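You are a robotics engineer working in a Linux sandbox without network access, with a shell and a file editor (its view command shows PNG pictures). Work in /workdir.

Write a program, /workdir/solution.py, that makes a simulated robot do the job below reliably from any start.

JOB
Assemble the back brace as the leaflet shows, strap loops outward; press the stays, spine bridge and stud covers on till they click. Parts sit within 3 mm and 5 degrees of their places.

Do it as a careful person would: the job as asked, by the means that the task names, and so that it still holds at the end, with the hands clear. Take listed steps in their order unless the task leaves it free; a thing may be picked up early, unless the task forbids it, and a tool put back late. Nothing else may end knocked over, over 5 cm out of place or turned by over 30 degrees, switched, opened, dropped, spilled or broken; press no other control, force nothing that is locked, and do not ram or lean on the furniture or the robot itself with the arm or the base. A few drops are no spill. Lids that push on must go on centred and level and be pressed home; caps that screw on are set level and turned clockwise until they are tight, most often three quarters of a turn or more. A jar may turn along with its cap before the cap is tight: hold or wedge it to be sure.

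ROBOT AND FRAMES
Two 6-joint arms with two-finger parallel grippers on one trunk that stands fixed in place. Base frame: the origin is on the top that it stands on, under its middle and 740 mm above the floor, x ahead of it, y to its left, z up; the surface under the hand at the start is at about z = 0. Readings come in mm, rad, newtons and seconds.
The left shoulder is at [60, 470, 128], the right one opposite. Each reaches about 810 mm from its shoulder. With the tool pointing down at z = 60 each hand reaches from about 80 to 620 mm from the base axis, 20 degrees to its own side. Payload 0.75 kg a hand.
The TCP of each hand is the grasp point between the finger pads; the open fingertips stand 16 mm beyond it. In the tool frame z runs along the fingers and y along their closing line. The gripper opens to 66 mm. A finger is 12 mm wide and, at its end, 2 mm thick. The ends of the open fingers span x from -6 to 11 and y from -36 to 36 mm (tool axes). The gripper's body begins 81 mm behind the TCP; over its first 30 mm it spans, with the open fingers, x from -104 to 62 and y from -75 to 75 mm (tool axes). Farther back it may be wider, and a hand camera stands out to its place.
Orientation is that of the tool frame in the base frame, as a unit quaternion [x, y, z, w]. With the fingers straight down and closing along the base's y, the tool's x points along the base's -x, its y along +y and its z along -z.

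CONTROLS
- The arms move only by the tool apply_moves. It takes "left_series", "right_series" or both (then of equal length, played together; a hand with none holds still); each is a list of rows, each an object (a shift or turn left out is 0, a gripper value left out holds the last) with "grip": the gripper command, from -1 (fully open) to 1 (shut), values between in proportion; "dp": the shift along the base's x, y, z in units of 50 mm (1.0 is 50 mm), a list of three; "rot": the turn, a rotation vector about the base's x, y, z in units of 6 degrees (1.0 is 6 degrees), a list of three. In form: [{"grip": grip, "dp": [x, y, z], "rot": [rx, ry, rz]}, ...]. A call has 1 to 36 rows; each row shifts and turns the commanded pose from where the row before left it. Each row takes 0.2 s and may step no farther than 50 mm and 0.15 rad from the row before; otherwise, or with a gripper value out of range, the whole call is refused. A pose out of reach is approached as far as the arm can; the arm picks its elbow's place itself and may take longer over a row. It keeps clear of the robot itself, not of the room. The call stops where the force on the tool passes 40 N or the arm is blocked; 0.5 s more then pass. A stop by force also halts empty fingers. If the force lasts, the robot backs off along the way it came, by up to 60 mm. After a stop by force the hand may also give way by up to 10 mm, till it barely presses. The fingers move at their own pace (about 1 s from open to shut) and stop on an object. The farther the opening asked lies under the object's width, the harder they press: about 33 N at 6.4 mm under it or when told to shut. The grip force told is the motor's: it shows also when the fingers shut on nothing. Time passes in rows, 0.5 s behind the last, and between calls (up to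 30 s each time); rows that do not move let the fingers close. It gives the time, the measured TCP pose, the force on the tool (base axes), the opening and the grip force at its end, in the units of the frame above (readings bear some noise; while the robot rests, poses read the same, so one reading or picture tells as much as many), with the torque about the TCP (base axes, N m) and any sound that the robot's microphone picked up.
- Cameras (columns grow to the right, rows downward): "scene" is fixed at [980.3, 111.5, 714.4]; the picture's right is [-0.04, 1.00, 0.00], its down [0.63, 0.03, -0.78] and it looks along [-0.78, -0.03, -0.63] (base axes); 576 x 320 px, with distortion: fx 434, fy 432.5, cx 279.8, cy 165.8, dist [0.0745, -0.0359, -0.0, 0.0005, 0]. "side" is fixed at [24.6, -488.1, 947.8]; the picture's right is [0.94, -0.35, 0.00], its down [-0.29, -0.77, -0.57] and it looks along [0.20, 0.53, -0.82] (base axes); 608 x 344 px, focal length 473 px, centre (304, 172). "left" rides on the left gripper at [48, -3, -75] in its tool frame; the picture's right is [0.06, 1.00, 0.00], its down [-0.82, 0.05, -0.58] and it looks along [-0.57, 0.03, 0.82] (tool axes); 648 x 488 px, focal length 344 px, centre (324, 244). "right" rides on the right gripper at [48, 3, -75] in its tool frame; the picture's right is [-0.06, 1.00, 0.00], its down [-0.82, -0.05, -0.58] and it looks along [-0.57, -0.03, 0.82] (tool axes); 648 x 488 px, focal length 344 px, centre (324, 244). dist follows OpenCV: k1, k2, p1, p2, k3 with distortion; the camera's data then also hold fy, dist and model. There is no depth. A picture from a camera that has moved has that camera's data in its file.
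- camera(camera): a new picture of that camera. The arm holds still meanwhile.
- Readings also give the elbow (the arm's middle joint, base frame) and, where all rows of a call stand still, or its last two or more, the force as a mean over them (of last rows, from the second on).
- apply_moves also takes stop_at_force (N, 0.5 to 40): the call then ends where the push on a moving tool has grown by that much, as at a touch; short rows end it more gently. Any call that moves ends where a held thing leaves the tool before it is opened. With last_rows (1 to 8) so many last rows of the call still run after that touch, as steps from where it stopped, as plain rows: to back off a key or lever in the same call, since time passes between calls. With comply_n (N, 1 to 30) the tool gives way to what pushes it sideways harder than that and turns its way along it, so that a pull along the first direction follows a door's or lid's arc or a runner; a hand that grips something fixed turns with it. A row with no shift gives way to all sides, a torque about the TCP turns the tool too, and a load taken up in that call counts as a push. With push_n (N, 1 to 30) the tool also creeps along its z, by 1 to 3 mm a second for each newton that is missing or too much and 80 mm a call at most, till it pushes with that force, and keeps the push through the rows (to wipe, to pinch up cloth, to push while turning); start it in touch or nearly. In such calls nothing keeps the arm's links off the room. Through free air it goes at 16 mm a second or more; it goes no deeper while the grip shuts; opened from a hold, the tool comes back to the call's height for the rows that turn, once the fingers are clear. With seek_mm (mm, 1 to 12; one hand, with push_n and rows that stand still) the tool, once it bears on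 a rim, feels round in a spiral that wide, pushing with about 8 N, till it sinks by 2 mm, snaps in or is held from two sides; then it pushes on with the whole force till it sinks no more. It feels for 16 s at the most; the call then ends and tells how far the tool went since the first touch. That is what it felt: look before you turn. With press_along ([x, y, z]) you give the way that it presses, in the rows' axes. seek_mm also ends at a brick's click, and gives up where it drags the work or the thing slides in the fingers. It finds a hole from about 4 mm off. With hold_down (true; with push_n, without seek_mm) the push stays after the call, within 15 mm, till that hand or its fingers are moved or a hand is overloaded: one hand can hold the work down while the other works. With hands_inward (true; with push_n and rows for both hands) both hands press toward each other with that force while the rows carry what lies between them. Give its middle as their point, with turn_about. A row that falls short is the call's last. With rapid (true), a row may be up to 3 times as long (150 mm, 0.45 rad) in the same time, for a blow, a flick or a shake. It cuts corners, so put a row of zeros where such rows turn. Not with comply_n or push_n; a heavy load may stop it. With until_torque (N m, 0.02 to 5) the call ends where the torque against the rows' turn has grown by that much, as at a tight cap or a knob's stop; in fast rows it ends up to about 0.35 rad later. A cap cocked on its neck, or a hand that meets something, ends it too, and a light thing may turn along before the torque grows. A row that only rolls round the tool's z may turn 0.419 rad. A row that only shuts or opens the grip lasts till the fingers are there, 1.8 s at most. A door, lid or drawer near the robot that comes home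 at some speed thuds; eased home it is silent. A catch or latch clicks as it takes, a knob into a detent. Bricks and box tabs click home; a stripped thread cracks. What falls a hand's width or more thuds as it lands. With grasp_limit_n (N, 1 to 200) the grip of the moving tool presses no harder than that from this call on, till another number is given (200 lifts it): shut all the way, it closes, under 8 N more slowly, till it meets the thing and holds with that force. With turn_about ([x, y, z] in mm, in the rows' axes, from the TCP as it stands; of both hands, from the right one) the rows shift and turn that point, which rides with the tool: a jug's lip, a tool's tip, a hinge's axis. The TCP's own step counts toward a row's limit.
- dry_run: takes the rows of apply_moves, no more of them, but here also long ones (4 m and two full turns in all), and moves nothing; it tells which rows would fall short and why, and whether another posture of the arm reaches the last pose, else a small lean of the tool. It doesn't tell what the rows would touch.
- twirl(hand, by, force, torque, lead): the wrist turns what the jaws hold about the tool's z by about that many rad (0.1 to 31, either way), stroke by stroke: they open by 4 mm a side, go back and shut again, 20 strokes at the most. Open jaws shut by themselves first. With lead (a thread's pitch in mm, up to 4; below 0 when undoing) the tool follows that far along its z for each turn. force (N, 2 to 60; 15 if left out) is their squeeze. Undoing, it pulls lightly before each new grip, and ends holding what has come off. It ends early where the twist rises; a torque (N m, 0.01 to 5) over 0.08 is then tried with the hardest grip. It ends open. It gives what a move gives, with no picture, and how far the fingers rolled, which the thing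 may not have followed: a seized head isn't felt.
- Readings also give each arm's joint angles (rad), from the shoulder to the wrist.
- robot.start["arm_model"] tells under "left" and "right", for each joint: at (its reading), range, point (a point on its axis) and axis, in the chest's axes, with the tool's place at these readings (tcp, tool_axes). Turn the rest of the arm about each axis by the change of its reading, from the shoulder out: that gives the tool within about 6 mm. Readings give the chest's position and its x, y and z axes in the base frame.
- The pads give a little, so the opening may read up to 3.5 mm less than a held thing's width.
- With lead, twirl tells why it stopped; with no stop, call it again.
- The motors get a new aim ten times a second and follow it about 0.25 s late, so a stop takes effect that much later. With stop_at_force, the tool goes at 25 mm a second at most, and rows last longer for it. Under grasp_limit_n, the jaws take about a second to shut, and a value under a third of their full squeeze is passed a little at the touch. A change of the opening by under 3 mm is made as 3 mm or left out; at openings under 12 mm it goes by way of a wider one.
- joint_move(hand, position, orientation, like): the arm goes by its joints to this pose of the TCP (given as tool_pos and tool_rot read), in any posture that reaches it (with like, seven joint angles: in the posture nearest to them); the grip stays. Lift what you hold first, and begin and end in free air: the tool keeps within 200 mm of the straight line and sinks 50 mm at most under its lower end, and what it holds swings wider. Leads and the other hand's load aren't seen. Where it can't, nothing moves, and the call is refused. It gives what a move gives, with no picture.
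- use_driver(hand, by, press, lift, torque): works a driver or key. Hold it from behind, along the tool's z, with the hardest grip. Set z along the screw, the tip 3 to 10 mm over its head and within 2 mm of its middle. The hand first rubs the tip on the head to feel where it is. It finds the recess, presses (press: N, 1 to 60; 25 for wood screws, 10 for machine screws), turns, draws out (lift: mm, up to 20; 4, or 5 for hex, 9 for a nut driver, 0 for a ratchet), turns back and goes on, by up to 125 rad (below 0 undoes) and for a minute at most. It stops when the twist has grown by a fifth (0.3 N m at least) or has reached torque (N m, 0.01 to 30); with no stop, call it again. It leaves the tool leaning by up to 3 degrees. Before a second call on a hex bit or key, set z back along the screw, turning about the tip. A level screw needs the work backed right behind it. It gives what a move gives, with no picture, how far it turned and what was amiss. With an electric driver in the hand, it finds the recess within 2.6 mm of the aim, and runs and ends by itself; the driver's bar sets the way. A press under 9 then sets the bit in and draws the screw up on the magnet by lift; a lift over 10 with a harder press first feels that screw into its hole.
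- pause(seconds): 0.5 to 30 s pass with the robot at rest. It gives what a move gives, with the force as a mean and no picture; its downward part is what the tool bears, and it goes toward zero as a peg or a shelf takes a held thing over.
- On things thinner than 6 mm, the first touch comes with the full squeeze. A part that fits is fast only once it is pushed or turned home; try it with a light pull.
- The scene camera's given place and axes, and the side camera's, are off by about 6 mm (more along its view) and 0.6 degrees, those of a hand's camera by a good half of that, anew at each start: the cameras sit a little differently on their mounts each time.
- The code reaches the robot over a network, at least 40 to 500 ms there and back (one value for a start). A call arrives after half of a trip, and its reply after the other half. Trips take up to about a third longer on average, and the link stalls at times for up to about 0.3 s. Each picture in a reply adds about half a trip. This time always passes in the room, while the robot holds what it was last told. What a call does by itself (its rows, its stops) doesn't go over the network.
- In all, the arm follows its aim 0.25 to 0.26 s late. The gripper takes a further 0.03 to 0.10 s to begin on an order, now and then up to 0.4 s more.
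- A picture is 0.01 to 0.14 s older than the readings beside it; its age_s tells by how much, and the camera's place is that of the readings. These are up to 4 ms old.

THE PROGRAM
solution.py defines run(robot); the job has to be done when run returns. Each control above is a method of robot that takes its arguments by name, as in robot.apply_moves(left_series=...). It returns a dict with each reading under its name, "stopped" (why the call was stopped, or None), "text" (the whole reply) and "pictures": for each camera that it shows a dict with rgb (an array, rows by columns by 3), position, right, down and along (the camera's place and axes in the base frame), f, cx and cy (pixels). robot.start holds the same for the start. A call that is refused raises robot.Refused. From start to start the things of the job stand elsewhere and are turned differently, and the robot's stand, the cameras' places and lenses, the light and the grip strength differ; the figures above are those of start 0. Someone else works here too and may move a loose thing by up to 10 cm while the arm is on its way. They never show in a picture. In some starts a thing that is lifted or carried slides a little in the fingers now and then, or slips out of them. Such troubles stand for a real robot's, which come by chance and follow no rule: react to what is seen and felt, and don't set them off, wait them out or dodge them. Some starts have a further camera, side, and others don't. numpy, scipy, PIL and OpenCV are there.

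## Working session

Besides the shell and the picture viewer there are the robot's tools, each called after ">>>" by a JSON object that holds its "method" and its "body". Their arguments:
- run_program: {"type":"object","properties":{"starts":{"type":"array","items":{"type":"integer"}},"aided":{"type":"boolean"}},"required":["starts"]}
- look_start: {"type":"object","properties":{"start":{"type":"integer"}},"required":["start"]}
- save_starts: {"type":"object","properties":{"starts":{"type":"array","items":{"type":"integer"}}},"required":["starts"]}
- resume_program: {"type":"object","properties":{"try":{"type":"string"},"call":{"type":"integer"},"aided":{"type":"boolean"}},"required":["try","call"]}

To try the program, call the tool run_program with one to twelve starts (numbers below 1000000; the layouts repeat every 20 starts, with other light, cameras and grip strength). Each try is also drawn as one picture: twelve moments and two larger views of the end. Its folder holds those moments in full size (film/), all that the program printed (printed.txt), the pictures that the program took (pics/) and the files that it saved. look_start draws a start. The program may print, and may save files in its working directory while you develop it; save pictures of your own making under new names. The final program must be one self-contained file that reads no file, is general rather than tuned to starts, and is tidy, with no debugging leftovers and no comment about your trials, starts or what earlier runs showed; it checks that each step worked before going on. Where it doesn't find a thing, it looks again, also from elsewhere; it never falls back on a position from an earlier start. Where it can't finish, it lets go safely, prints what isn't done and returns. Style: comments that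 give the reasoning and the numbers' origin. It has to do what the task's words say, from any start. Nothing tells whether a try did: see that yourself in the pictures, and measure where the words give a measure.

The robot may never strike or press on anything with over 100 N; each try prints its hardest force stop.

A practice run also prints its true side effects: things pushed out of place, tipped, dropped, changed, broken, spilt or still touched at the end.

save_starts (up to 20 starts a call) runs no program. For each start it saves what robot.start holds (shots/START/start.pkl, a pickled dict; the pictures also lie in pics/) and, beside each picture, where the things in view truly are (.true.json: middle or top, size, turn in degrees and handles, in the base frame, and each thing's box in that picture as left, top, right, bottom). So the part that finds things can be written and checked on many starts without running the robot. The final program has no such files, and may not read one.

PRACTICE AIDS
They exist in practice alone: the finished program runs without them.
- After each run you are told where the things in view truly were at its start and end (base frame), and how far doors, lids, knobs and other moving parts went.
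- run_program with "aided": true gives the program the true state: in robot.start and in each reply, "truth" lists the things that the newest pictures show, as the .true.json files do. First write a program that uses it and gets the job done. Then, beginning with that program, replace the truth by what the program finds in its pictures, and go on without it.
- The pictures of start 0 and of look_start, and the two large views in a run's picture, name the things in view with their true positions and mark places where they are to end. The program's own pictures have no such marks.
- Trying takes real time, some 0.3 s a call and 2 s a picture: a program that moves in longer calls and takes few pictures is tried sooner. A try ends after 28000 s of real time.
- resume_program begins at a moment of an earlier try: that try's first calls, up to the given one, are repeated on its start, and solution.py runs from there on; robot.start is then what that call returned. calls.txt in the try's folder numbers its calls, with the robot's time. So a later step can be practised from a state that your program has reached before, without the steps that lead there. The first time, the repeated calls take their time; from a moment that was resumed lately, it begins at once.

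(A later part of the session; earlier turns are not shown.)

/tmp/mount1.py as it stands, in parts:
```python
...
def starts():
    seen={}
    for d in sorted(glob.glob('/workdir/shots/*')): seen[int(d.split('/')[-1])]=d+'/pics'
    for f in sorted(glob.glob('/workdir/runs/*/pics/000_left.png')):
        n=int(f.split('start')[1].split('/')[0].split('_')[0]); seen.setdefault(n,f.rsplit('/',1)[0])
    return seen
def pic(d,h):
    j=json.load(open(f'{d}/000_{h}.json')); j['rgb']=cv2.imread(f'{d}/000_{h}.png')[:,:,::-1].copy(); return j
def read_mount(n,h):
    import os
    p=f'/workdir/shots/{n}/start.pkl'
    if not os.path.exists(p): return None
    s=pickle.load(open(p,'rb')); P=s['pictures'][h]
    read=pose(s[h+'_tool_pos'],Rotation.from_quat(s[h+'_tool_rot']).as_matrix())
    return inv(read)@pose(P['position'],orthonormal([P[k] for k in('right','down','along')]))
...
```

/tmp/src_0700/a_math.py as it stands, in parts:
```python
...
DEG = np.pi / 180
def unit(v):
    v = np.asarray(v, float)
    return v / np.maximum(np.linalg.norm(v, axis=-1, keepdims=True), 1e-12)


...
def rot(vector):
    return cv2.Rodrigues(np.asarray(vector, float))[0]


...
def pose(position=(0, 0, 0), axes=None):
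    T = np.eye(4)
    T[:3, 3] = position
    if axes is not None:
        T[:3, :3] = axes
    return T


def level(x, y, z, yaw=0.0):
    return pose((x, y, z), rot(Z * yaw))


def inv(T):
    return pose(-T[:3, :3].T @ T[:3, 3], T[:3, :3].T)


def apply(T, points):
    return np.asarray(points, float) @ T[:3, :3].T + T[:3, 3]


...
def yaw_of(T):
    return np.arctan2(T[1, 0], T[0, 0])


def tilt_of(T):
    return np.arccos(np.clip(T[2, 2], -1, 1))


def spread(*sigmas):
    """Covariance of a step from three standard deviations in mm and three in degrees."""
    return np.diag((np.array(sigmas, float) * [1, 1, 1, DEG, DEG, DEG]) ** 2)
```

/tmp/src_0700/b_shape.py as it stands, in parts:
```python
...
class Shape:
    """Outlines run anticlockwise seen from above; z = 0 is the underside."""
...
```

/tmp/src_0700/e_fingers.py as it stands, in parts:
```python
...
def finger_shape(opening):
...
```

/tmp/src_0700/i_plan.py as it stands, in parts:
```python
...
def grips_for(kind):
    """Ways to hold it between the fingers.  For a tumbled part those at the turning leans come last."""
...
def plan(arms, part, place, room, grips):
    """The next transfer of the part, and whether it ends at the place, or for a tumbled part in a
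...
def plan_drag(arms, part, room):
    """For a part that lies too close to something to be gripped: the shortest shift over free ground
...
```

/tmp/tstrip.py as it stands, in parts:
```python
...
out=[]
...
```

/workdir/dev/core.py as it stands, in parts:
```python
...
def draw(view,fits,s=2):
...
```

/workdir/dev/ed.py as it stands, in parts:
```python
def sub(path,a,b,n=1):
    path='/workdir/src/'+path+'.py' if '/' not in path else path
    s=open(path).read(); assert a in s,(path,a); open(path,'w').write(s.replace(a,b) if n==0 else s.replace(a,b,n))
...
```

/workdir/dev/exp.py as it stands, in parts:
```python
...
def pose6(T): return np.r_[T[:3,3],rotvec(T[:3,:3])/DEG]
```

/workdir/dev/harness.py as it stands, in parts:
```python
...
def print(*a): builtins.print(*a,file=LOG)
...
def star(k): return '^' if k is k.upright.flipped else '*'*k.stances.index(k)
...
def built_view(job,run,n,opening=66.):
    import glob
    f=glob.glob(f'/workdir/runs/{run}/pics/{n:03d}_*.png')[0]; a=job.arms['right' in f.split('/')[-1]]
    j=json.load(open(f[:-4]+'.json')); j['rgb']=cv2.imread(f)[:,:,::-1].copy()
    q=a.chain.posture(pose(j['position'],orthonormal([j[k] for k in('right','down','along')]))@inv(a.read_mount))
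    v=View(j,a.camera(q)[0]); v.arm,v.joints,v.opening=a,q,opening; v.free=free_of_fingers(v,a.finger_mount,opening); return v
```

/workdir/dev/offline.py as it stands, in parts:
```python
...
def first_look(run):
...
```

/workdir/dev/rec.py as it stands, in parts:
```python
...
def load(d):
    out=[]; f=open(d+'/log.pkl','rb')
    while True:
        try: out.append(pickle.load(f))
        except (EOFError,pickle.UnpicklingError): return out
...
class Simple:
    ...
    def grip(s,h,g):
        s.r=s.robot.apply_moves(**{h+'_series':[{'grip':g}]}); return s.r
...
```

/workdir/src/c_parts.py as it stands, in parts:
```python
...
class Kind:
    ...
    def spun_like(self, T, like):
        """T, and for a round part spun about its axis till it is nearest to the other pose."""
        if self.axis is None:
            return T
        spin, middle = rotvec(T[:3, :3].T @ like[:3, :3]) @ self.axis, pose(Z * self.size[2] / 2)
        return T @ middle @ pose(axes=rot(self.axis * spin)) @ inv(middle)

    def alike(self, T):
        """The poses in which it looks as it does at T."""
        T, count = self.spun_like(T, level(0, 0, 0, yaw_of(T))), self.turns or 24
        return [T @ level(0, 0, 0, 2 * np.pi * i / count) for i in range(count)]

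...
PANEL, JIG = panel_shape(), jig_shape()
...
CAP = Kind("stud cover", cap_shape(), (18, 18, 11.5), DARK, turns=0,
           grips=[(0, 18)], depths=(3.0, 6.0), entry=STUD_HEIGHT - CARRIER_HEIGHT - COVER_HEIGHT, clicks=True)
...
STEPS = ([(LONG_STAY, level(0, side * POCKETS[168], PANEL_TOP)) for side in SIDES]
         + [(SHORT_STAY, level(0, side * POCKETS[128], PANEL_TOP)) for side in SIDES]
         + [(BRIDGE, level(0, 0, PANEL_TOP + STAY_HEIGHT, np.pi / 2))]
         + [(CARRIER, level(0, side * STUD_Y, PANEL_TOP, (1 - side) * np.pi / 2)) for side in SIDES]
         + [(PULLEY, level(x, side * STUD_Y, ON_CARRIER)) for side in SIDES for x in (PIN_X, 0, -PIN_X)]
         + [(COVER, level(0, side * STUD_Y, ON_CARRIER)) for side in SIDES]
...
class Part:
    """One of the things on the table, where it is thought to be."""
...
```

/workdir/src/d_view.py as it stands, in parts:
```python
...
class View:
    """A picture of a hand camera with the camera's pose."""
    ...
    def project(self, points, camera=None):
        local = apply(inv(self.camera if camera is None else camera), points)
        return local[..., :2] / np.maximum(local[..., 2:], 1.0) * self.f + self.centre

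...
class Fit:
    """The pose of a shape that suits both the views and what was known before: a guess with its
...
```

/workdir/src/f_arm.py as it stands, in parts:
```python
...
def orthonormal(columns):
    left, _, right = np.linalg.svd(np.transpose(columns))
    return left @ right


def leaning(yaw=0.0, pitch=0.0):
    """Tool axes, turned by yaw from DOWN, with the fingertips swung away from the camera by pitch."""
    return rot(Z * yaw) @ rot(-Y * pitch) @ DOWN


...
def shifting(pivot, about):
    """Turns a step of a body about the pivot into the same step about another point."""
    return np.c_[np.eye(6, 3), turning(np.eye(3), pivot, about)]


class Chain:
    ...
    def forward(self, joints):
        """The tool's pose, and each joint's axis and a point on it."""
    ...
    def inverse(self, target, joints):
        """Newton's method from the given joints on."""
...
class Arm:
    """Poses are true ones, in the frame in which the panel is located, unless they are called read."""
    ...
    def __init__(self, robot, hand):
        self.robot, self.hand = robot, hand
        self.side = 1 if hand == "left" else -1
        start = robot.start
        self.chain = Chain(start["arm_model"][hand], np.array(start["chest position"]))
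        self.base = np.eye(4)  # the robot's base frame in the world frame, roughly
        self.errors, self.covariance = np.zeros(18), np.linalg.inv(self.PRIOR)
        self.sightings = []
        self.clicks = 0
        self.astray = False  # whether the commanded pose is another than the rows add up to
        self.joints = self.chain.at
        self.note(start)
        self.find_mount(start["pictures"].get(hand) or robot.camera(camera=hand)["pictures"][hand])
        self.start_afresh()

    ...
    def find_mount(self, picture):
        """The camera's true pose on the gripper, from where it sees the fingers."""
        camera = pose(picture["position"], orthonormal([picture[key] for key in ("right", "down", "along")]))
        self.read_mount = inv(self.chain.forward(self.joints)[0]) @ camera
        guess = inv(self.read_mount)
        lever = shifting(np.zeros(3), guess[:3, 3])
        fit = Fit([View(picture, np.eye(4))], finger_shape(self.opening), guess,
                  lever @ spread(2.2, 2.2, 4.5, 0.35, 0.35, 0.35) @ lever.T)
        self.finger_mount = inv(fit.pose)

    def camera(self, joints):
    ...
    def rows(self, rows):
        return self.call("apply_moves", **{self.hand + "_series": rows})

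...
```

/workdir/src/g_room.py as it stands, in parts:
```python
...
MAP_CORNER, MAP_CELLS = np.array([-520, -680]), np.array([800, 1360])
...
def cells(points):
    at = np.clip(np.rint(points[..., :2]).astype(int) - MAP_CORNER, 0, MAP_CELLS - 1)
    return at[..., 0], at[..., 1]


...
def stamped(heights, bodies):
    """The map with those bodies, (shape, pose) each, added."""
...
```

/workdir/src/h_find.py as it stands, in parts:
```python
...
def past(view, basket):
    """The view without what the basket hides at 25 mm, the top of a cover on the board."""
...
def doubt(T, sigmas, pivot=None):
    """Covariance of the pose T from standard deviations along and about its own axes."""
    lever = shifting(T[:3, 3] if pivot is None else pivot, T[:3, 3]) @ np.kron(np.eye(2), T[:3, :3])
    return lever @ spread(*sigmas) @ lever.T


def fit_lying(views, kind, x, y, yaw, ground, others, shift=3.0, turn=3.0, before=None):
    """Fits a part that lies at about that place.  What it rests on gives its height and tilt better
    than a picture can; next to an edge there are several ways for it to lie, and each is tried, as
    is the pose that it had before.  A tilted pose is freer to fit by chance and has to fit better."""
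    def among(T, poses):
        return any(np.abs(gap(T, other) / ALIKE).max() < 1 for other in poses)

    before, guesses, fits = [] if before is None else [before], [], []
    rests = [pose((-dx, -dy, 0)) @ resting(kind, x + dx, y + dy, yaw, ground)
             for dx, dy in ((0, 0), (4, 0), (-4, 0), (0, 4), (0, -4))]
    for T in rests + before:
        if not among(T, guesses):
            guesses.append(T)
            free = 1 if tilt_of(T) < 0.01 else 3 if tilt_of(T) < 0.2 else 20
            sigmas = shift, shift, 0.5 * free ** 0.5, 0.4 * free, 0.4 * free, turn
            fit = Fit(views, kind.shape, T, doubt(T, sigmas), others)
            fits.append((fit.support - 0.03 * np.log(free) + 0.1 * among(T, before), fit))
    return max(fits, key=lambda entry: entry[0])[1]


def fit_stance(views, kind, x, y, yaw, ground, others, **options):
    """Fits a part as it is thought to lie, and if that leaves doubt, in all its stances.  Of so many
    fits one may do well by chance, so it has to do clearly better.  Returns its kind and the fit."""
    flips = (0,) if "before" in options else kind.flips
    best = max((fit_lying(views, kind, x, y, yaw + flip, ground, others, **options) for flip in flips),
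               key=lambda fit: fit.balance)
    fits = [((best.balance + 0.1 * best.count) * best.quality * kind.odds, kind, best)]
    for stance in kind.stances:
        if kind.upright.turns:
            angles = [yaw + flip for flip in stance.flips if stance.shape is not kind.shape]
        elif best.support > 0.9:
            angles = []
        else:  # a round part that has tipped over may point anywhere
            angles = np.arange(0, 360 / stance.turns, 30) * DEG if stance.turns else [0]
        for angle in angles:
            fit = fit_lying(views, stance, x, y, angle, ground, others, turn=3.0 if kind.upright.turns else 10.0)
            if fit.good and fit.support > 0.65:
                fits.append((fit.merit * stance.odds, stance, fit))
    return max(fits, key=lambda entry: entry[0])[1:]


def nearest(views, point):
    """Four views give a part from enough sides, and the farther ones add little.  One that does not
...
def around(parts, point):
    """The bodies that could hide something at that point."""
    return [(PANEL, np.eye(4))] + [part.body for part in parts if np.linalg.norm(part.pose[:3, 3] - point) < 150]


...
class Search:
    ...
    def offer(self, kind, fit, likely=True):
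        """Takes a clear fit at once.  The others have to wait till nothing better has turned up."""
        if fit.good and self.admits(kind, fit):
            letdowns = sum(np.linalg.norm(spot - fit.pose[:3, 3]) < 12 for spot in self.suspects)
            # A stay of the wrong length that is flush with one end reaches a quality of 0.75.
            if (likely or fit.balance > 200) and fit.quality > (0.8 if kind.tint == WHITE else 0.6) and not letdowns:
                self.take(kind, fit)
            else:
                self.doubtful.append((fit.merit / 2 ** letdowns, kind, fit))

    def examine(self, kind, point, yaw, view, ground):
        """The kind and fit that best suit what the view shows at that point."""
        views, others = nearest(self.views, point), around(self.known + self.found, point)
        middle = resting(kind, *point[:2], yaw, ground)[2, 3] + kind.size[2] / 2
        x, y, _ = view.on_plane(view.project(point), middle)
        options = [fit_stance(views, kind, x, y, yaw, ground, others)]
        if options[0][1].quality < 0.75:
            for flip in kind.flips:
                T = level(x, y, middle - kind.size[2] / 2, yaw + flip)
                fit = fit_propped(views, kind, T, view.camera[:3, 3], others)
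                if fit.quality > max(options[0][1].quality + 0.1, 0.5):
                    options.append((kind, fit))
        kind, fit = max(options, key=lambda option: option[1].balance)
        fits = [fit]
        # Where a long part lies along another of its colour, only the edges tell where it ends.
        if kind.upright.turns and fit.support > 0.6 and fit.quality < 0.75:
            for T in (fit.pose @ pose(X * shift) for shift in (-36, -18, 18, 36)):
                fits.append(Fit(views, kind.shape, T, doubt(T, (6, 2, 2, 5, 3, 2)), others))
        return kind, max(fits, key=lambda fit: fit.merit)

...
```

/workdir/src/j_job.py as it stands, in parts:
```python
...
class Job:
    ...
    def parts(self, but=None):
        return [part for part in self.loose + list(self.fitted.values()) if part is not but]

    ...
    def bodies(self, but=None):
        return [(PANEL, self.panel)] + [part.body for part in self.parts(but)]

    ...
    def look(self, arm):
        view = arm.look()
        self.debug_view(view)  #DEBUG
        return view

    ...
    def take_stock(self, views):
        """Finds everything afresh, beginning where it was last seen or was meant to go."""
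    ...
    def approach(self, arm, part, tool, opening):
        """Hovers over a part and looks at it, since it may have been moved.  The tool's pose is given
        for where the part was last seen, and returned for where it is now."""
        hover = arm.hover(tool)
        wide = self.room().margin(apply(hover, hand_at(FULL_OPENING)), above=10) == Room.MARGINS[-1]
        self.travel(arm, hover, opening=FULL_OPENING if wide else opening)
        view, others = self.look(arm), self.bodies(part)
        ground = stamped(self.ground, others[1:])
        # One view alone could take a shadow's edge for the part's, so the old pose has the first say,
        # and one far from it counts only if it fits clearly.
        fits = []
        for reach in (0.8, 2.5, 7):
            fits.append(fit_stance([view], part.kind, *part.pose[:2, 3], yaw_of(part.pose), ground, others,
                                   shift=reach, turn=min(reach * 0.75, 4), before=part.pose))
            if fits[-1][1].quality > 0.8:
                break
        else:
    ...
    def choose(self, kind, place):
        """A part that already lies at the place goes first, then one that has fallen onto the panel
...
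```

```bash
cd /workdir; cat > /tmp/t205b.py <<'EOF'
import sys; sys.path.insert(0,'/workdir/dev')
from offline import *
run='054_start205'
job,vs=first_look(run); job.take_stock(vs)
for a in job.arms: a.robot=None
ns=sorted(int(f.split('/')[-1].split('_')[0]) for f in glob.glob(f'/workdir/runs/{run}/pics/*.png'))
def fit_upto(n):
    for i in range(n):
        if i not in job.fitted:
            k,T=STEPS[i]; job.loose.remove(job.choose(k,T)); job.fitted[i]=Part(k,T); job.fitted[i].plain=False
def show():
    for p in job.loose:
        if p.kind.upright is CAP: print('     ',p.kind.name+star(p.kind),p.pose[:3,3].round(1),round(yaw_of(p.pose)/DEG),round(tilt_of(p.pose)/DEG,1))
def tryplan():
    p=job.choose(*STEPS[18])
    for daring in(False,True):
        room=job.room(p,daring); t,final=plan(job.arms,p,STEPS[18][1],room,grips_for(p.kind)); print('   plan',daring,t and (t.arm.hand,t.grip.label,round(t.cost,1),final),'drag',t is None and bool(plan_drag(job.arms,p,room)))
def survey(a,b):
    views=[built_view(job,run,n) for n in ns if a<=n<=b]; print('survey',a,len(views)); job.take_stock(views); show(); return views
def close(n):
    p=job.choose(*STEPS[18]); view=built_view(job,run,n); others=job.bodies(p); ground=stamped(job.ground,others[1:]); ims=[]
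    for reach in(.8,2.5,7):
        k,f=fit_stance([view],p.kind,*p.pose[:2,3],yaw_of(p.pose),ground,others,shift=reach,turn=min(reach*.75,4),before=p.pose)
        print('   close',n,reach,star(k),f.count,round(f.support,2),round(f.weakest,2),f.pose[:3,3].round(1),round(tilt_of(f.pose)/DEG))
        x,y=(view.project(p.pose[:3,3])*4).astype(int); ims.append(cv2.getRectSubPix(draw(view,[f],4),(400,400),(float(x),float(y))))
    return np.hstack(ims),k,f
if __name__=='__main__':
    print([n for n in ns if n>640])
    fit_upto(13)
    core.self_debug=lambda k,p,s,f,S: f.good and print('      cand',k.name+star(k),p[:2],round(float(s),2),f.count,round(f.support,2),round(f.weakest,2),round(f.balance),f.pose[:3,3].round(1),round(tilt_of(f.pose)/DEG))
    survey(663,683); fit_upto(18); show(); tryplan()
    job.suspects.append(job.loose[0].pose[:3,3]); survey(965,984); tryplan()
    a,k,f=close(989); job.loose[0].kind,job.loose[0].pose=k,f.pose
    survey(996,1015); tryplan(); job.suspects.append(job.loose[0].pose[:3,3]); survey(1022,1042); tryplan(); b,k,f=close(1046)
    job.suspects.append(job.loose[0].pose[:3,3]); survey(1052,1072); tryplan()
    cv2.imwrite('/tmp/m.png',np.vstack([a,b]))
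EOF
python /tmp/t205b.py 2>&1 | cut -c1-420
```

```text
   stock 19 of 19 [('pley', -226, -280, 0, 0), ('pley', -288, -61, 0, 0), ('pley', -302, 17, 0, 0), ('sdge', -155, 0, 16, 0), ('sver', -124, 301, 9, 0), ('pley', -180, -199, 9, 0), ('sver', -173, 331, 9, 0), ('pley', -179, -119, 9, 0), ('sver', -205, 198, 0, 0), ('sver', -86, 385, 9, 0), ('pver', -27, -325, 9, 0), ('ltay', 24, 278, 17, 0), ('pver', 69, -249, 8, 0), ('stay', 25, 234, 17, 0), ('stay', 25, 322, 17, 0), 
[641, 660, 663, 665, 667, 669, 671, 675, 677, 679, 681, 683, 688, 702, 717, 732, 753, 759, 771, 793, 799, 811, 831, 854, 867, 884, 908, 922, 937, 965, 967, 969, 971, 973, 976, 978, 980, 982, 984, 989, 996, 998, 1000, 1002, 1004, 1007, 1009, 1011, 1013, 1015, 1022, 1024, 1026, 1028, 1030, 1033, 1036, 1038, 1040, 1042, 1046, 1052, 1054, 1056, 1058, 1060, 1063, 1065, 1067, 1069, 1072, 1077, 1083, 1085, 1087, 1089, 1091,
survey 663 10
   stock 6 of 6 [('pver', -27, -325, 8, 0), ('pver', 69, -249, 8, 0)]
      stud cover [-123.9  301.4    8.9] 0 0.1
      stud cover [-172.8  331.4    8.7] 0 0.1
      stud cover [-204.5  198.5   -0.2] 1 0.0
      stud cover [-86.  384.4   8.9] 0 0.0
      stud cover [-204.5  198.5   -0.2] 1 0.0
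   plan False ('left', (0, 6.0, 0, 10), np.float64(6.9), True) drag False
   plan True ('left', (0, 3.0, 0, 0), np.float64(4.9), True) drag False
survey 965 10
      cand stud cover [-200.  202.] 4.41 79 0.78 0.75 34 [-204.5  198.2   -0.1] 0
      cand stud cover* [-18.  30.] 2.42 102 0.66 0.44 16 [-12.2  36.4  12.5] 17
      cand stud cover* [-18. -36.] 2.18 67 0.72 0.59 22 [-12.6 -26.2  10.9] 40
      cand stud cover [ 72. -68.] 1.8 53 0.66 0.44 9 [ 55.4 -85.5  36.9] 44
      cand stud cover* [34. -4.] 1.72 35 0.71 0.33 14 [28.2 -5.6  9.3] 36
      cand stud cover [28. 30.] 1.65 59 0.59 0.32 7 [22.5 30.4 14.1] 31
      cand stud cover [  34. -106.] 1.52 96 0.51 0.26 -8 [  24.6 -116.7   11.3] 30
      cand stud cover* [ 30. -36.] 1.51 44 0.8 0.58 14 [ 25.  -27.9   9.1] 32
      cand stud cover* [ 24. -76.] 1.5 24 0.79 0.38 7 [ 15.2 -60.5  15. ] 59
      cand stud cover* [ 50. -36.] 1.47 109 0.66 0.56 17 [ 53.3 -35.1   8.4] 16
      cand stud cover [ -64. -112.] 1.4 56 0.61 0.44 8 [ -63.5 -106.2   12.7] 15
      cand stud cover* [68. 86.] 1.38 115 0.7 0.39 27 [50.1 96.4 36.9] 25
      cand stud cover* [74. -4.] 1.35 45 0.69 0.4 13 [72.6  4.1  9.9] 35
      cand stud cover [-56.  84.] 1.32 82 0.78 0.71 34 [-59.2  90.3  33.1] 6
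      cand stud cover [ 40. -36.] 1.27 124 0.61 0.5 13 [ 38.5 -34.   14.8] 38
      cand stud cover [-64.  56.] 1.17 91 0.52 0.4 -4 [-63.7  60.2  13.3] 32
      cand stud cover [-48. -36.] 1.17 117 0.54 0.28 0 [-53.1 -34.1  14.6] 38
      cand stud cover [-174.  398.] 1.17 50 0.56 0.47 -4 [-178.5  397.1    0. ] 0
      cand stud cover [38. 28.] 1.15 90 0.57 0.36 6 [38.3 29.1 14.5] 34
      cand stud cover* [  26. -112.] 1.14 82 0.67 0.45 17 [  19.2 -118.2    7.8] 31
      cand stud cover [64. -4.] 1.14 86 0.53 0.31 -6 [59.1  0.7 14. ] 33
      cand stud cover* [-78. -82.] 1.12 55 0.65 0.46 9 [-71.7 -77.8  13.1] 0
      cand stud cover* [ 62. 112.] 1.11 32 0.66 0.58 7 [ 59.8 106.4  14.2] 0
      cand stud cover [ 48. -76.] 1.11 45 0.51 0.26 -3 [ 37.3 -60.4  13.1] 36
      cand stud cover [   4. -112.] 1.1 97 0.51 0.33 -6 [   1.  -115.8   10.4] 36
      cand stud cover [-28. -36.] 1.09 121 0.52 0.42 -14 [-25.3 -31.3  12.8] 0
      cand stud cover [-92.  14.] 1.07 146 0.52 0.31 -6 [-90.5  17.1  11. ] 5
   stock 1 of 1 [('sver', -204, 198, 0, 0)]
      stud cover [-204.5  198.1   -0.2] 1 0.0
   plan False ('left', (0, 6.0, 0, 0), np.float64(7.2), True) drag False
   plan True ('left', (0, 3.0, 0, 0), np.float64(4.9), True) drag False
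   close 989 0.8 * 43 0.91 0.86 [-198.1  195.2    1. ] 41
   close 989 2.5 * 43 0.91 0.86 [-198.1  195.2    1. ] 41
   close 989 7 * 43 0.91 0.86 [-198.1  195.2    1. ] 41
survey 996 10
      cand stud cover [-202.  202.] 4.78 87 0.78 0.68 48 [-204.5  198.2   -0.1] 0
      cand stud cover* [-22.  -4.] 2.16 38 0.66 0.44 6 [-24.9   4.3   9.2] 37
      cand stud cover* [-20. -36.] 2.12 31 0.84 0.63 17 [-19.7 -26.3  10.5] 46
      cand stud cover* [30. 28.] 1.72 39 0.72 0.44 10 [25.8 25.7  9.1] 37
      cand stud cover [ 30. -38.] 1.58 61 0.67 0.56 15 [ 25.1 -30.7  13.8] 33
      cand stud cover [78. 86.] 1.56 22 0.86 0.84 15 [63.3 87.3 25.7] 59
      cand stud cover** [-38. -76.] 1.56 51 0.69 0.33 15 [-42.4 -66.9  19.3] 48
      cand stud cover** [ 20. -76.] 1.56 81 0.7 0.53 18 [ 12.3 -60.5  23.5] 64
      cand stud cover* [ 50. -38.] 1.54 50 0.66 0.52 10 [ 49.3 -32.6   9.6] 33
      cand stud cover [-20. -76.] 1.39 66 0.59 0.41 8 [-27.  -65.8  20.5] 48
      cand stud cover [  0. -76.] 1.38 98 0.53 0.41 -6 [ -6.7 -61.5  24.8] 54
      cand stud cover [ 30. -76.] 1.38 62 0.6 0.28 7 [ 20.  -66.7  19.7] 44
      cand stud cover [-336. -148.] 1.35 39 0.54 0.51 -2 [-342.7 -146.3   -0.2] 0
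      cand stud cover [-330.  -64.] 1.3 39 0.62 0.47 4 [-337.9  -65.    -0.2] 0
      cand stud cover [-54. -38.] 1.3 109 0.61 0.5 13 [-54.4 -30.4  13.9] 35
      cand stud cover [-58.  84.] 1.28 157 0.54 0.46 -2 [-60.3  92.2  43. ] 0
      cand stud cover* [ 40. -38.] 1.26 57 0.67 0.45 11 [ 38.4 -24.5  12.4] 46
      cand stud cover [40. 28.] 1.23 93 0.56 0.36 -5 [39.1 32.1 13.4] 33
      cand stud cover [62. -4.] 1.16 97 0.56 0.35 -5 [58.5  1.1 14.4] 32
      cand stud cover [-78. 102.] 1.15 99 0.51 0.34 -9 [-74.  100.2  10.1] 31
      cand stud cover* [68. 86.] 1.12 50 0.68 0.62 12 [58.4 91.6 31.4] 0
      cand stud cover [-44. -38.] 1.11 139 0.59 0.45 3 [-41.8 -34.   14.3] 31
      cand stud cover [64. 60.] 1.11 79 0.53 0.36 -1 [60.2 62.4 16.3] 26
      cand stud cover [  34. -106.] 1.09 84 0.61 0.52 3 [  25.  -115.7   11. ] 32
   stock 1 of 1 [('sver', -205, 198, 0, 0)]
      stud cover [-204.5  198.2   -0.1] 0 0.0
   plan False ('left', (0, 6.0, 0, 0), np.float64(6.9), True) drag False
   plan True ('left', (0, 3.0, 0, 0), np.float64(4.9), True) drag False
survey 1022 10
      cand stud cover* [-202.  202.] 4.27 47 1.0 1.0 43 [-197.3  200.7    0.2] 52
      cand stud cover [-22.  -4.] 2.4 99 0.52 0.34 -12 [-26.    1.1  14.1] 35
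      cand stud cover* [-18.  30.] 2.35 69 0.67 0.48 15 [-19.6  30.   13.5] 18
      cand stud cover [ 70. -74.] 2.25 73 0.62 0.37 9 [  53.9 -102.5   43. ] 0
      cand stud cover* [-18. -36.] 2.24 48 0.75 0.52 19 [-12.5 -25.6  11.7] 37
      cand stud cover* [30. 28.] 1.73 31 0.71 0.52 7 [24.8 28.8  7.2] 18
   stock 1 of 1 [('sver*', 25, 29, 7, 18)]
      stud cover* [24.8 28.8  7.2] 1 17.6
   plan False None drag False
   plan True None drag False
   close 1046 0.8 * 11 0.91 1.0 [24.9 30.3 17.3] 56
   close 1046 2.5 * 10 0.8 1.0 [25.7 31.7 16.1] 50
   close 1046 7 * 11 0.91 1.0 [27.6 31.5 15.1] 46
survey 1052 10
      cand stud cover* [-202.  202.] 4.84 45 0.98 1.0 36 [-197.3  200.4    0.2] 53
      cand stud cover* [-22.  -4.] 2.27 29 0.66 0.53 6 [-20.7   5.8  10.8] 49
      cand stud cover* [-20. -36.] 2.13 63 0.65 0.46 10 [-24.8 -24.5  11.1] 42
      cand stud cover* [ 28. 112.] 2.07 39 0.69 0.43 13 [ 22.5 115.8  13.3] 33
      cand stud cover* [-30. 112.] 1.93 66 0.67 0.59 7 [-38.7 114.7  14.1] 0
   stock 1 of 1 [('sver*', -39, 115, 14, 0)]
      stud cover* [-38.7 114.7  14.1] -14 0.0
   plan False None drag True
   plan True ('left', (0, 7.5, 90, -18), np.float64(10.9), False) drag False
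```

View /tmp/m.png

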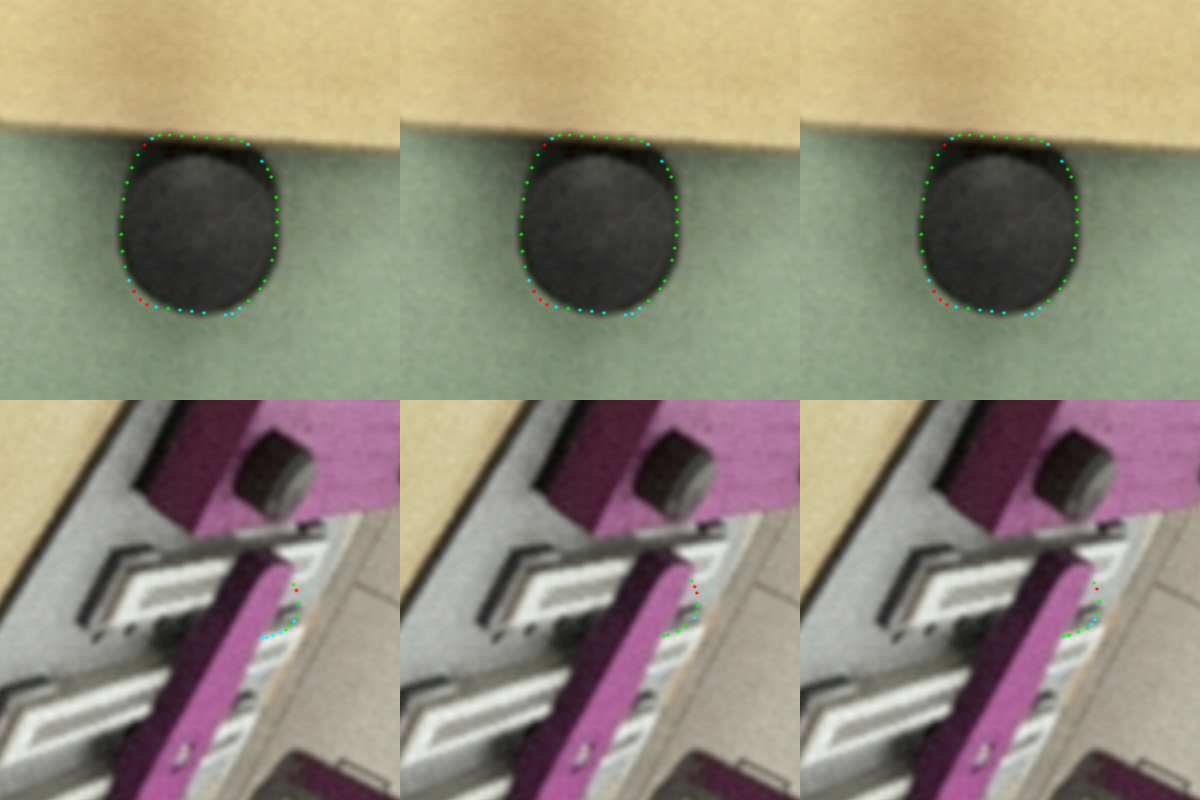

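```bash
cd /workdir; python - <<'EOF'
import json,glob
for f in glob.glob('shots/205/pics/*.true.json'):
    j=json.load(open(f))
    L=j if isinstance(j,list) else j.get('things',j)
    for t in L:
        if 'stud' in str(t): print(f[-20:],t)
EOF
```

```text
s/000_side.true.json {'name': 'stud cover', 'centre': [294.0, 489.0, 15.0], 'size': [18.0, 18.0, 12.0], 'yaw': -40.0, 'tilt': 0, 'foot_top_z': [9.0, 21.0], 'box': [471, 207, 481, 216]}
s/000_side.true.json {'name': 'stud cover', 'centre': [256.0, 406.0, 15.0], 'size': [18.0, 18.0, 12.0], 'yaw': 77.0, 'tilt': 0, 'foot_top_z': [9.0, 21.0], 'box': [427, 194, 436, 203]}
/000_scene.true.json {'name': 'stud cover', 'centre': [294.0, 489.0, 15.0], 'size': [18.0, 18.0, 12.0], 'yaw': -40.0, 'tilt': 0, 'foot_top_z': [9.0, 21.0], 'box': [175, 131, 181, 137]}
/000_scene.true.json {'name': 'stud cover', 'centre': [256.0, 406.0, 15.0], 'size': [18.0, 18.0, 12.0], 'yaw': 77.0, 'tilt': 0, 'foot_top_z': [9.0, 21.0], 'box': [185, 148, 191, 155]}
/000_right.true.json {'name': 'stud cover', 'centre': [294.0, 489.0, 15.0], 'size': [18.0, 18.0, 12.0], 'yaw': -40.0, 'tilt': 0, 'foot_top_z': [9.0, 21.0]}
/000_right.true.json {'name': 'stud cover', 'centre': [256.0, 406.0, 15.0], 'size': [18.0, 18.0, 12.0], 'yaw': 77.0, 'tilt': 0, 'foot_top_z': [9.0, 21.0]}
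s/000_left.true.json {'name': 'stud cover', 'centre': [294.0, 489.0, 15.0], 'size': [18.0, 18.0, 12.0], 'yaw': -40.0, 'tilt': 0, 'foot_top_z': [9.0, 21.0], 'box': [470, 27, 495, 50]}
s/000_left.true.json {'name': 'stud cover', 'centre': [256.0, 406.0, 15.0], 'size': [18.0, 18.0, 12.0], 'yaw': 77.0, 'tilt': 0, 'foot_top_z': [9.0, 21.0]}
```

```bash
cd /workdir; cat dev/ed.py; mkdir -p dev/src_v4 && cp src/*.py dev/src_v4/; cd dev; cat > /tmp/e1.py <<'EOF'
from ed import *
import re
def rep(f,a,b):
    p='/workdir/src/'+f; s=open(p).read(); assert s.count(a)==1,(f,a,s.count(a)); open(p,'w').write(s.replace(a,b))
# finger fit
rep('f_arm.py','''        self.find_mount(start["pictures"].get(hand) or robot.camera(camera=hand)["pictures"][hand])
''','''        picture = start["pictures"].get(hand) or robot.camera(camera=hand)["pictures"][hand]
        self.read_mount = self.finger_mount = inv(self.chain.forward(self.joints)[0]) @ camera_pose(picture)
        self.mount_support = 0.0
        self.find_mount(picture)
''')
rep('f_arm.py','''        """The camera's true pose on the gripper, from where it sees the fingers."""
        camera = pose(picture["position"], orthonormal([picture[key] for key in ("right", "down", "along")]))
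        self.read_mount = inv(self.chain.forward(self.joints)[0]) @ camera
        guess = inv(self.read_mount)
        lever = shifting(np.zeros(3), guess[:3, 3])
        fit = Fit([View(picture, np.eye(4))], finger_shape(self.opening), guess,
                  lever @ spread(2.2, 2.2, 4.5, 0.35, 0.35, 0.35) @ lever.T)
        self.finger_mount = inv(fit.pose)
''','''        """The camera's true pose on the gripper, from where it sees the fingers.  From a guess that is
        far out, a fit may settle on a finger's inner edge, so it starts from all over the range of doubt."""
        views, shape, told = [View(picture, np.eye(4))], finger_shape(self.opening), inv(self.read_mount)
        sigmas, lever = np.array([2.2, 2.2, 4.5]), shifting(np.zeros(3), told[:3, 3])
        fits = [Fit(views, shape, pose(sigmas * steps) @ told, lever @ spread(*sigmas, 0.35, 0.35, 0.35) @ lever.T)
                for steps in itertools.product((0, -2, 2), repeat=3)]
        # Of the fits that are as good as the best, that which began nearest to the told place counts.
        fit = next(fit for fit in fits if fit.seen >= max(other.seen for other in fits) - 4)
        if fit.support > self.mount_support:
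            self.finger_mount, self.mount_support = inv(fit.pose), fit.support
''')
rep('f_arm.py','''        camera = pose(picture["position"], orthonormal([picture[key] for key in ("right", "down", "along")]))
        joints = self.chain.inverse(camera @ inv(self.read_mount), self.joints)
''','''        if self.mount_support < 0.88 and len(self.sightings) < 4:  # against a light ground it is over 0.9
            self.find_mount(picture)
        joints = self.chain.inverse(camera_pose(picture) @ inv(self.read_mount), self.joints)
''')
rep('f_arm.py','''def leaning(yaw''','''def camera_pose(picture):
    return pose(picture["position"], orthonormal([picture[key] for key in ("right", "down", "along")]))


def leaning(yaw''')
EOF
PYTHONPATH=. python /tmp/e1.py; cd /workdir; cat > /tmp/mount3.py <<'EOF'
import sys; sys.path.insert(0,'/tmp')
from mount1 import *
class A: pass
def run(n,d,h,M):
    a=A(); a.opening=66.; a.read_mount=M; a.mount_support=0; Arm.find_mount(a,pic(d,h)); return a
rng=np.random.default_rng(0); half=int(sys.argv[1]); bad=0; k=0
for n,d in sorted(starts().items())[half::2]:
    for h in('left','right'):
        M=read_mount(n,h)
        if M is None: continue
        guess=inv(M); lever=shifting(np.zeros(3),guess[:3,3]); v=View(pic(d,h),np.eye(4)); S=finger_shape(66.)
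        old=Fit([v],S,guess,lever@spread(2.2,2.2,4.5,.35,.35,.35)@lever.T)
        a=run(n,d,h,M); diff=pose6(old.pose@a.finger_mount)
        if np.abs(diff[:3]).max()>0.01: print(n,h,'changed',diff.round(2),round(old.support,2),round(a.mount_support,2),flush=True)
        if k%3==0:
            off=unit(rng.normal(size=3))*[2,2,3.7]*4.5
            b=run(n,d,h,a.finger_mount@pose(off,rot(rng.normal(size=3)*.3*DEG))); e=pose6(inv(a.finger_mount)@b.finger_mount)
            if np.abs(e[:3]).max()>0.8: print(n,h,'far start',off.round(1),'ends',e.round(2),round(b.mount_support,2),flush=True); bad+=1
        k+=1
print(k,bad)
EOF
(python /tmp/mount3.py 0 > /tmp/m0.txt 2>&1 & python /tmp/mount3.py 1 > /tmp/m1.txt 2>&1; wait); cat /tmp/m0.txt /tmp/m1.txt
```

```text
def sub(path,a,b,n=1):
    path='/workdir/src/'+path+'.py' if '/' not in path else path
    s=open(path).read(); assert a in s,(path,a); open(path,'w').write(s.replace(a,b) if n==0 else s.replace(a,b,n))
def between(path,a,b,new):
    path='/workdir/src/'+path+'.py' if '/' not in path else path
    s=open(path).read(); i=s.index(a); j=s.index(b,i) if b else len(s); open(path,'w').write(s[:i]+new+s[j:])
Traceback (most recent call last):
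  File "/tmp/mount3.py", line 14, in <module>
    if np.abs(diff[:3]).max()>0.01: print(n,h,'changed',diff.round(2),round(old.support,2),round(a.mount_support,2),flush=True)
                                    ~~~~~^^^^^^^^^^^^^^^^^^^^^^^^^^^^^^^^^^^^^^^^^^^^^^^^^^^^^^^^^^^^^^^^^^^^^^^^^^^^^^^^^^^^^^
TypeError: print() got an unexpected keyword argument 'flush'
90 0
```

```bash
cd /workdir; sed -i 's/,flush=True//g' /tmp/mount3.py; (python /tmp/mount3.py 0 > /tmp/m0.txt 2>&1 &) ; sleep 8; cat > /tmp/e2.py <<'EOF'
def rep(f,a,b):
    p='/workdir/src/'+f; s=open(p).read(); assert s.count(a)==1,(f,a,s.count(a)); open(p,'w').write(s.replace(a,b))
rep('c_parts.py','''        """The poses in which it looks as it does at T."""
        T, count = self.spun_like(T, level(0, 0, 0, yaw_of(T))), self.turns or 24
''','''        """The poses in which it looks as it does at T.  Those of a round part include the ones that
        are square with the board's edges and rails, between which the fingers have the most room."""
        T, count = self.spun_like(T, level(0, 0, 0, yaw_of(T) if self.turns else 0)), self.turns or 24
''')
rep('h_find.py','''def fit_lying(views''','''# The jig's heights, taken 2 mm in from all its edges for what a fit may be out sideways.
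FLOOR = cv2.erode(stamped(np.zeros(MAP_CELLS, np.float32), [(JIG, np.eye(4))]), np.ones((5, 5)))


def sunk(kind, T):
    """Whether a small part would reach into the table or the jig by more than a fit can be out.  Left
    free to tilt, its few edges can be made to suit almost any dark patch in that way."""
    points = apply(T, kind.shape.hull)
    return not kind.upright.turns and (FLOOR[cells(points)] - points[:, 2]).max() > 3


def fit_lying(views''')
rep('h_find.py','''            fits.append((fit.support - 0.03 * np.log(free) + 0.1 * among(T, before), fit))
''','''            fits.append((fit.support - 0.03 * np.log(free) + 0.1 * among(T, before) - sunk(kind, fit.pose), fit))
''')
rep('h_find.py','''            if fit.good and fit.support > 0.65:
''','''            if fit.good and fit.support > 0.65 and not sunk(stance, fit.pose):
''')
rep('h_find.py','''                if fit.quality > max(options[0][1].quality + 0.1, 0.5):
''','''                if fit.quality > max(options[0][1].quality + 0.1, 0.5) and not sunk(kind, fit.pose):
''')
rep('h_find.py','''    """The bodies that could hide something at that point."""
    return [(PANEL, np.eye(4))] + [part.body for part in parts if np.linalg.norm(part.pose[:3, 3] - point) < 150]
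''','''    """The bodies that could hide something at that point.  The jig is taken a little lower than it
    is, or it would swallow the foot of what is fitted a hair too low on it."""
    near = [part.body for part in parts if np.linalg.norm(part.pose[:3, 3] - point) < 150]
    return [(PANEL, np.eye(4)), (JIG, pose(-1.5 * Z))] + near
''')
rep('h_find.py','fit.merit / 2 ** letdowns','fit.merit / (1 + letdowns)')
rep('j_job.py','''        view, others = self.look(arm), self.bodies(part)
        ground = stamped(self.ground, others[1:])
''','''        view, others = self.look(arm), around(self.parts(part), part.pose[:3, 3])
        ground = stamped(self.ground, self.bodies(part)[1:])
''')
EOF
python /tmp/e2.py; sed -i 's/others=job.bodies(p); ground=stamped(job.ground,others\[1:\])/others=around(job.parts(p),p.pose[:3,3]); ground=stamped(job.ground,job.bodies(p)[1:])/' /tmp/t205b.py; time python /tmp/t205b.py 2>&1 | cut -c1-220; cat /tmp/m0.txt
```

```text
Still running in the background as job /tmp/bash_jobs.1000/a153f42a1562 (pid 8466).
```

```bash
cat /tmp/bash_jobs.1000/a153f42a1562/stdout /tmp/bash_jobs.1000/a153f42a1562/stderr; cat /tmp/m0.txt; top -bn1 | head -12
```

```text
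202 right changed [-4.86  3.52 -9.14  0.13  0.9  -0.78] 0.83 0.95
88 0
top - 15:55:18 up  9:09,  0 users,  load average: 1.22, 2.15, 2.00
Tasks: 83 total, 2 running, 81 sleep, 0 d-sleep, 0 stopped, 0 zombie
%Cpu(s): 76.7 us,  2.3 sy,  0.0 ni, 20.9 id,  0.0 wa,  0.0 hi,  0.0 si,  0.0 st 
MiB Mem :   3984.7 total,   3053.2 free,    643.7 used,    540.2 buff/cache     
MiB Swap:      0.0 total,      0.0 free,      0.0 used.   3341.1 avail Mem 

  PID USER      PR  NI    VIRT    RES    SHR S  %CPU  %MEM     TIME+ COMMAND
 8477 agent     20   0  761160 376456  64536 R 145.4   9.2   7:45.64 python3.13
 1343 root      20   0   22320  15668   5556 S   4.8   0.4   4:54.62 python3.13
    1 root      10 -10   66772  13820  10052 S   0.0   0.3   3:04.51 process_a+
    2 root      20   0       0      0      0 S   0.0   0.0   0:00.01 kthreadd
    3 root      20   0       0      0      0 S   0.0   0.0   0:00.00 pool_work+
```

```bash
kill -- -$(cat /tmp/bash_jobs.1000/a153f42a1562/pid); cd /workdir; cat > /tmp/prof.py <<'EOF'
import sys; sys.path.insert(0,'/tmp')
from t205b import *
import cProfile,pstats
p=min((p for p in job.loose if p.kind.upright is CAP),key=lambda p:p.pose[1,3])
views=nearest([past(v,Shape()) for v in vs],p.pose[:3,3]); others=around(job.parts(p),p.pose[:3,3])
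print(len(JIG.solids),len(others))
pr=cProfile.Profile(); pr.enable()
k,f=fit_stance(views,CAP,*p.pose[:2,3],0,job.ground,others)
pr.disable(); print(star(k),f.count,f.support,f.weakest,f.pose[:3,3])
pstats.Stats(pr).sort_stats('tottime').print_stats(8)
EOF
time python /tmp/prof.py 2>&1 | cut -c1-200
```

```text
   stock 19 of 19 [('pley', -226, -280, 0, 0), ('pley', -288, -61, 0, 0), ('pley', -302, 17, 0, 0), ('sdge', -155, 0, 16, 0), ('sver', -124, 301, 9, 0), ('pley', -180, -199, 9, 0), ('sver', -173, 331,
38 4
 79 0.810126582278481 0.7732181591751524 [-204.45  198.31   -0.27]
         350929 function calls (349071 primitive calls) in 1.059 seconds

   Ordered by: internal time
   List reduced from 290 to 8 due to restriction <8>

   ncalls  tottime  percall  cumtime  percall filename:lineno(function)
      840    0.178    0.000    0.299    0.000 /workdir/src/d_view.py:43(hidden)
       28    0.158    0.006    0.216    0.008 /workdir/src/d_view.py:180(scan)
    24095    0.129    0.000    0.129    0.000 {method 'reduce' of 'numpy.ufunc' objects}
      336    0.046    0.000    0.493    0.001 /workdir/src/d_view.py:62(__init__)
      560    0.021    0.000    0.023    0.000 /workdir/src/d_view.py:105(match)
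     3709    0.021    0.000    0.022    0.000 /workdir/src/a_math.py:54(apply)


real	0m41.450s
user	0m56.127s
sys	0m0.518s
```

```bash
cd /workdir; cat > /tmp/t205d.py <<'EOF'
import sys; sys.path.insert(0,'/tmp')
from t205b import *
p=min((p for p in job.loose if p.kind.upright is CAP),key=lambda p:p.pose[1,3])
others=around([],p.pose[:3,3]); rows=[]
def crop(view,f):
    x,y=(view.project(p.pose[:3,3]+Z*5)*6).astype(int); return cv2.getRectSubPix(draw(view,[f],6),(300,300),(float(x),float(y)))
for a,b in((1022,1042),(1052,1072),(1083,1102)):
    views=nearest([built_view(job,run,n) for n in ns if a<=n<=b],p.pose[:3,3])
    k,f=fit_stance(views,CAP,*p.pose[:2,3],0,job.ground,others); print(a,star(k),f.count,round(f.support,2),round(f.weakest,2),round(f.balance),f.pose[:3,3].round(1),round(tilt_of(f.pose)/DEG))
    rows.append(np.hstack([crop(v,f) for v in views]))
ims=[]
for n in (989,1046):
    view=built_view(job,run,n)
    for reach in(.8,2.5):
        k,f=fit_stance([view],p.kind,*p.pose[:2,3],yaw_of(p.pose),job.ground,others,shift=reach,turn=min(reach*.75,4),before=p.pose)
        print('   close',n,reach,star(k),f.count,round(f.support,2),round(f.weakest,2),f.pose[:3,3].round(1),round(tilt_of(f.pose)/DEG)); ims.append(crop(view,f))
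rows.append(np.hstack(ims)); cv2.imwrite('/tmp/m.png',np.vstack(rows))
EOF
python /tmp/t205d.py | cut -c1-200
```

```text
   stock 19 of 19 [('pley', -226, -280, 0, 0), ('pley', -288, -61, 0, 0), ('pley', -302, 17, 0, 0), ('sdge', -155, 0, 16, 0), ('sver', -124, 301, 9, 0), ('pley', -180, -199, 9, 0), ('sver', -173, 331,
1022  64 0.77 0.69 29 [-204.6  198.6   -0.1] 0
1052  68 0.75 0.67 32 [-204.3  198.3   -0.1] 0
1083  80 0.76 0.71 38 [-204.4  198.6    0. ] 0
   close 989 0.8 * 33 0.94 1.0 [-197.6  195.5    1.2] 40
   close 989 2.5 * 33 0.94 1.0 [-197.6  195.5    1.2] 40
   close 1046 0.8  58 0.67 0.35 [-205.   197.9   -0.5] 0
   close 1046 2.5  58 0.67 0.35 [-205.3  197.8   -0.3] 0
```

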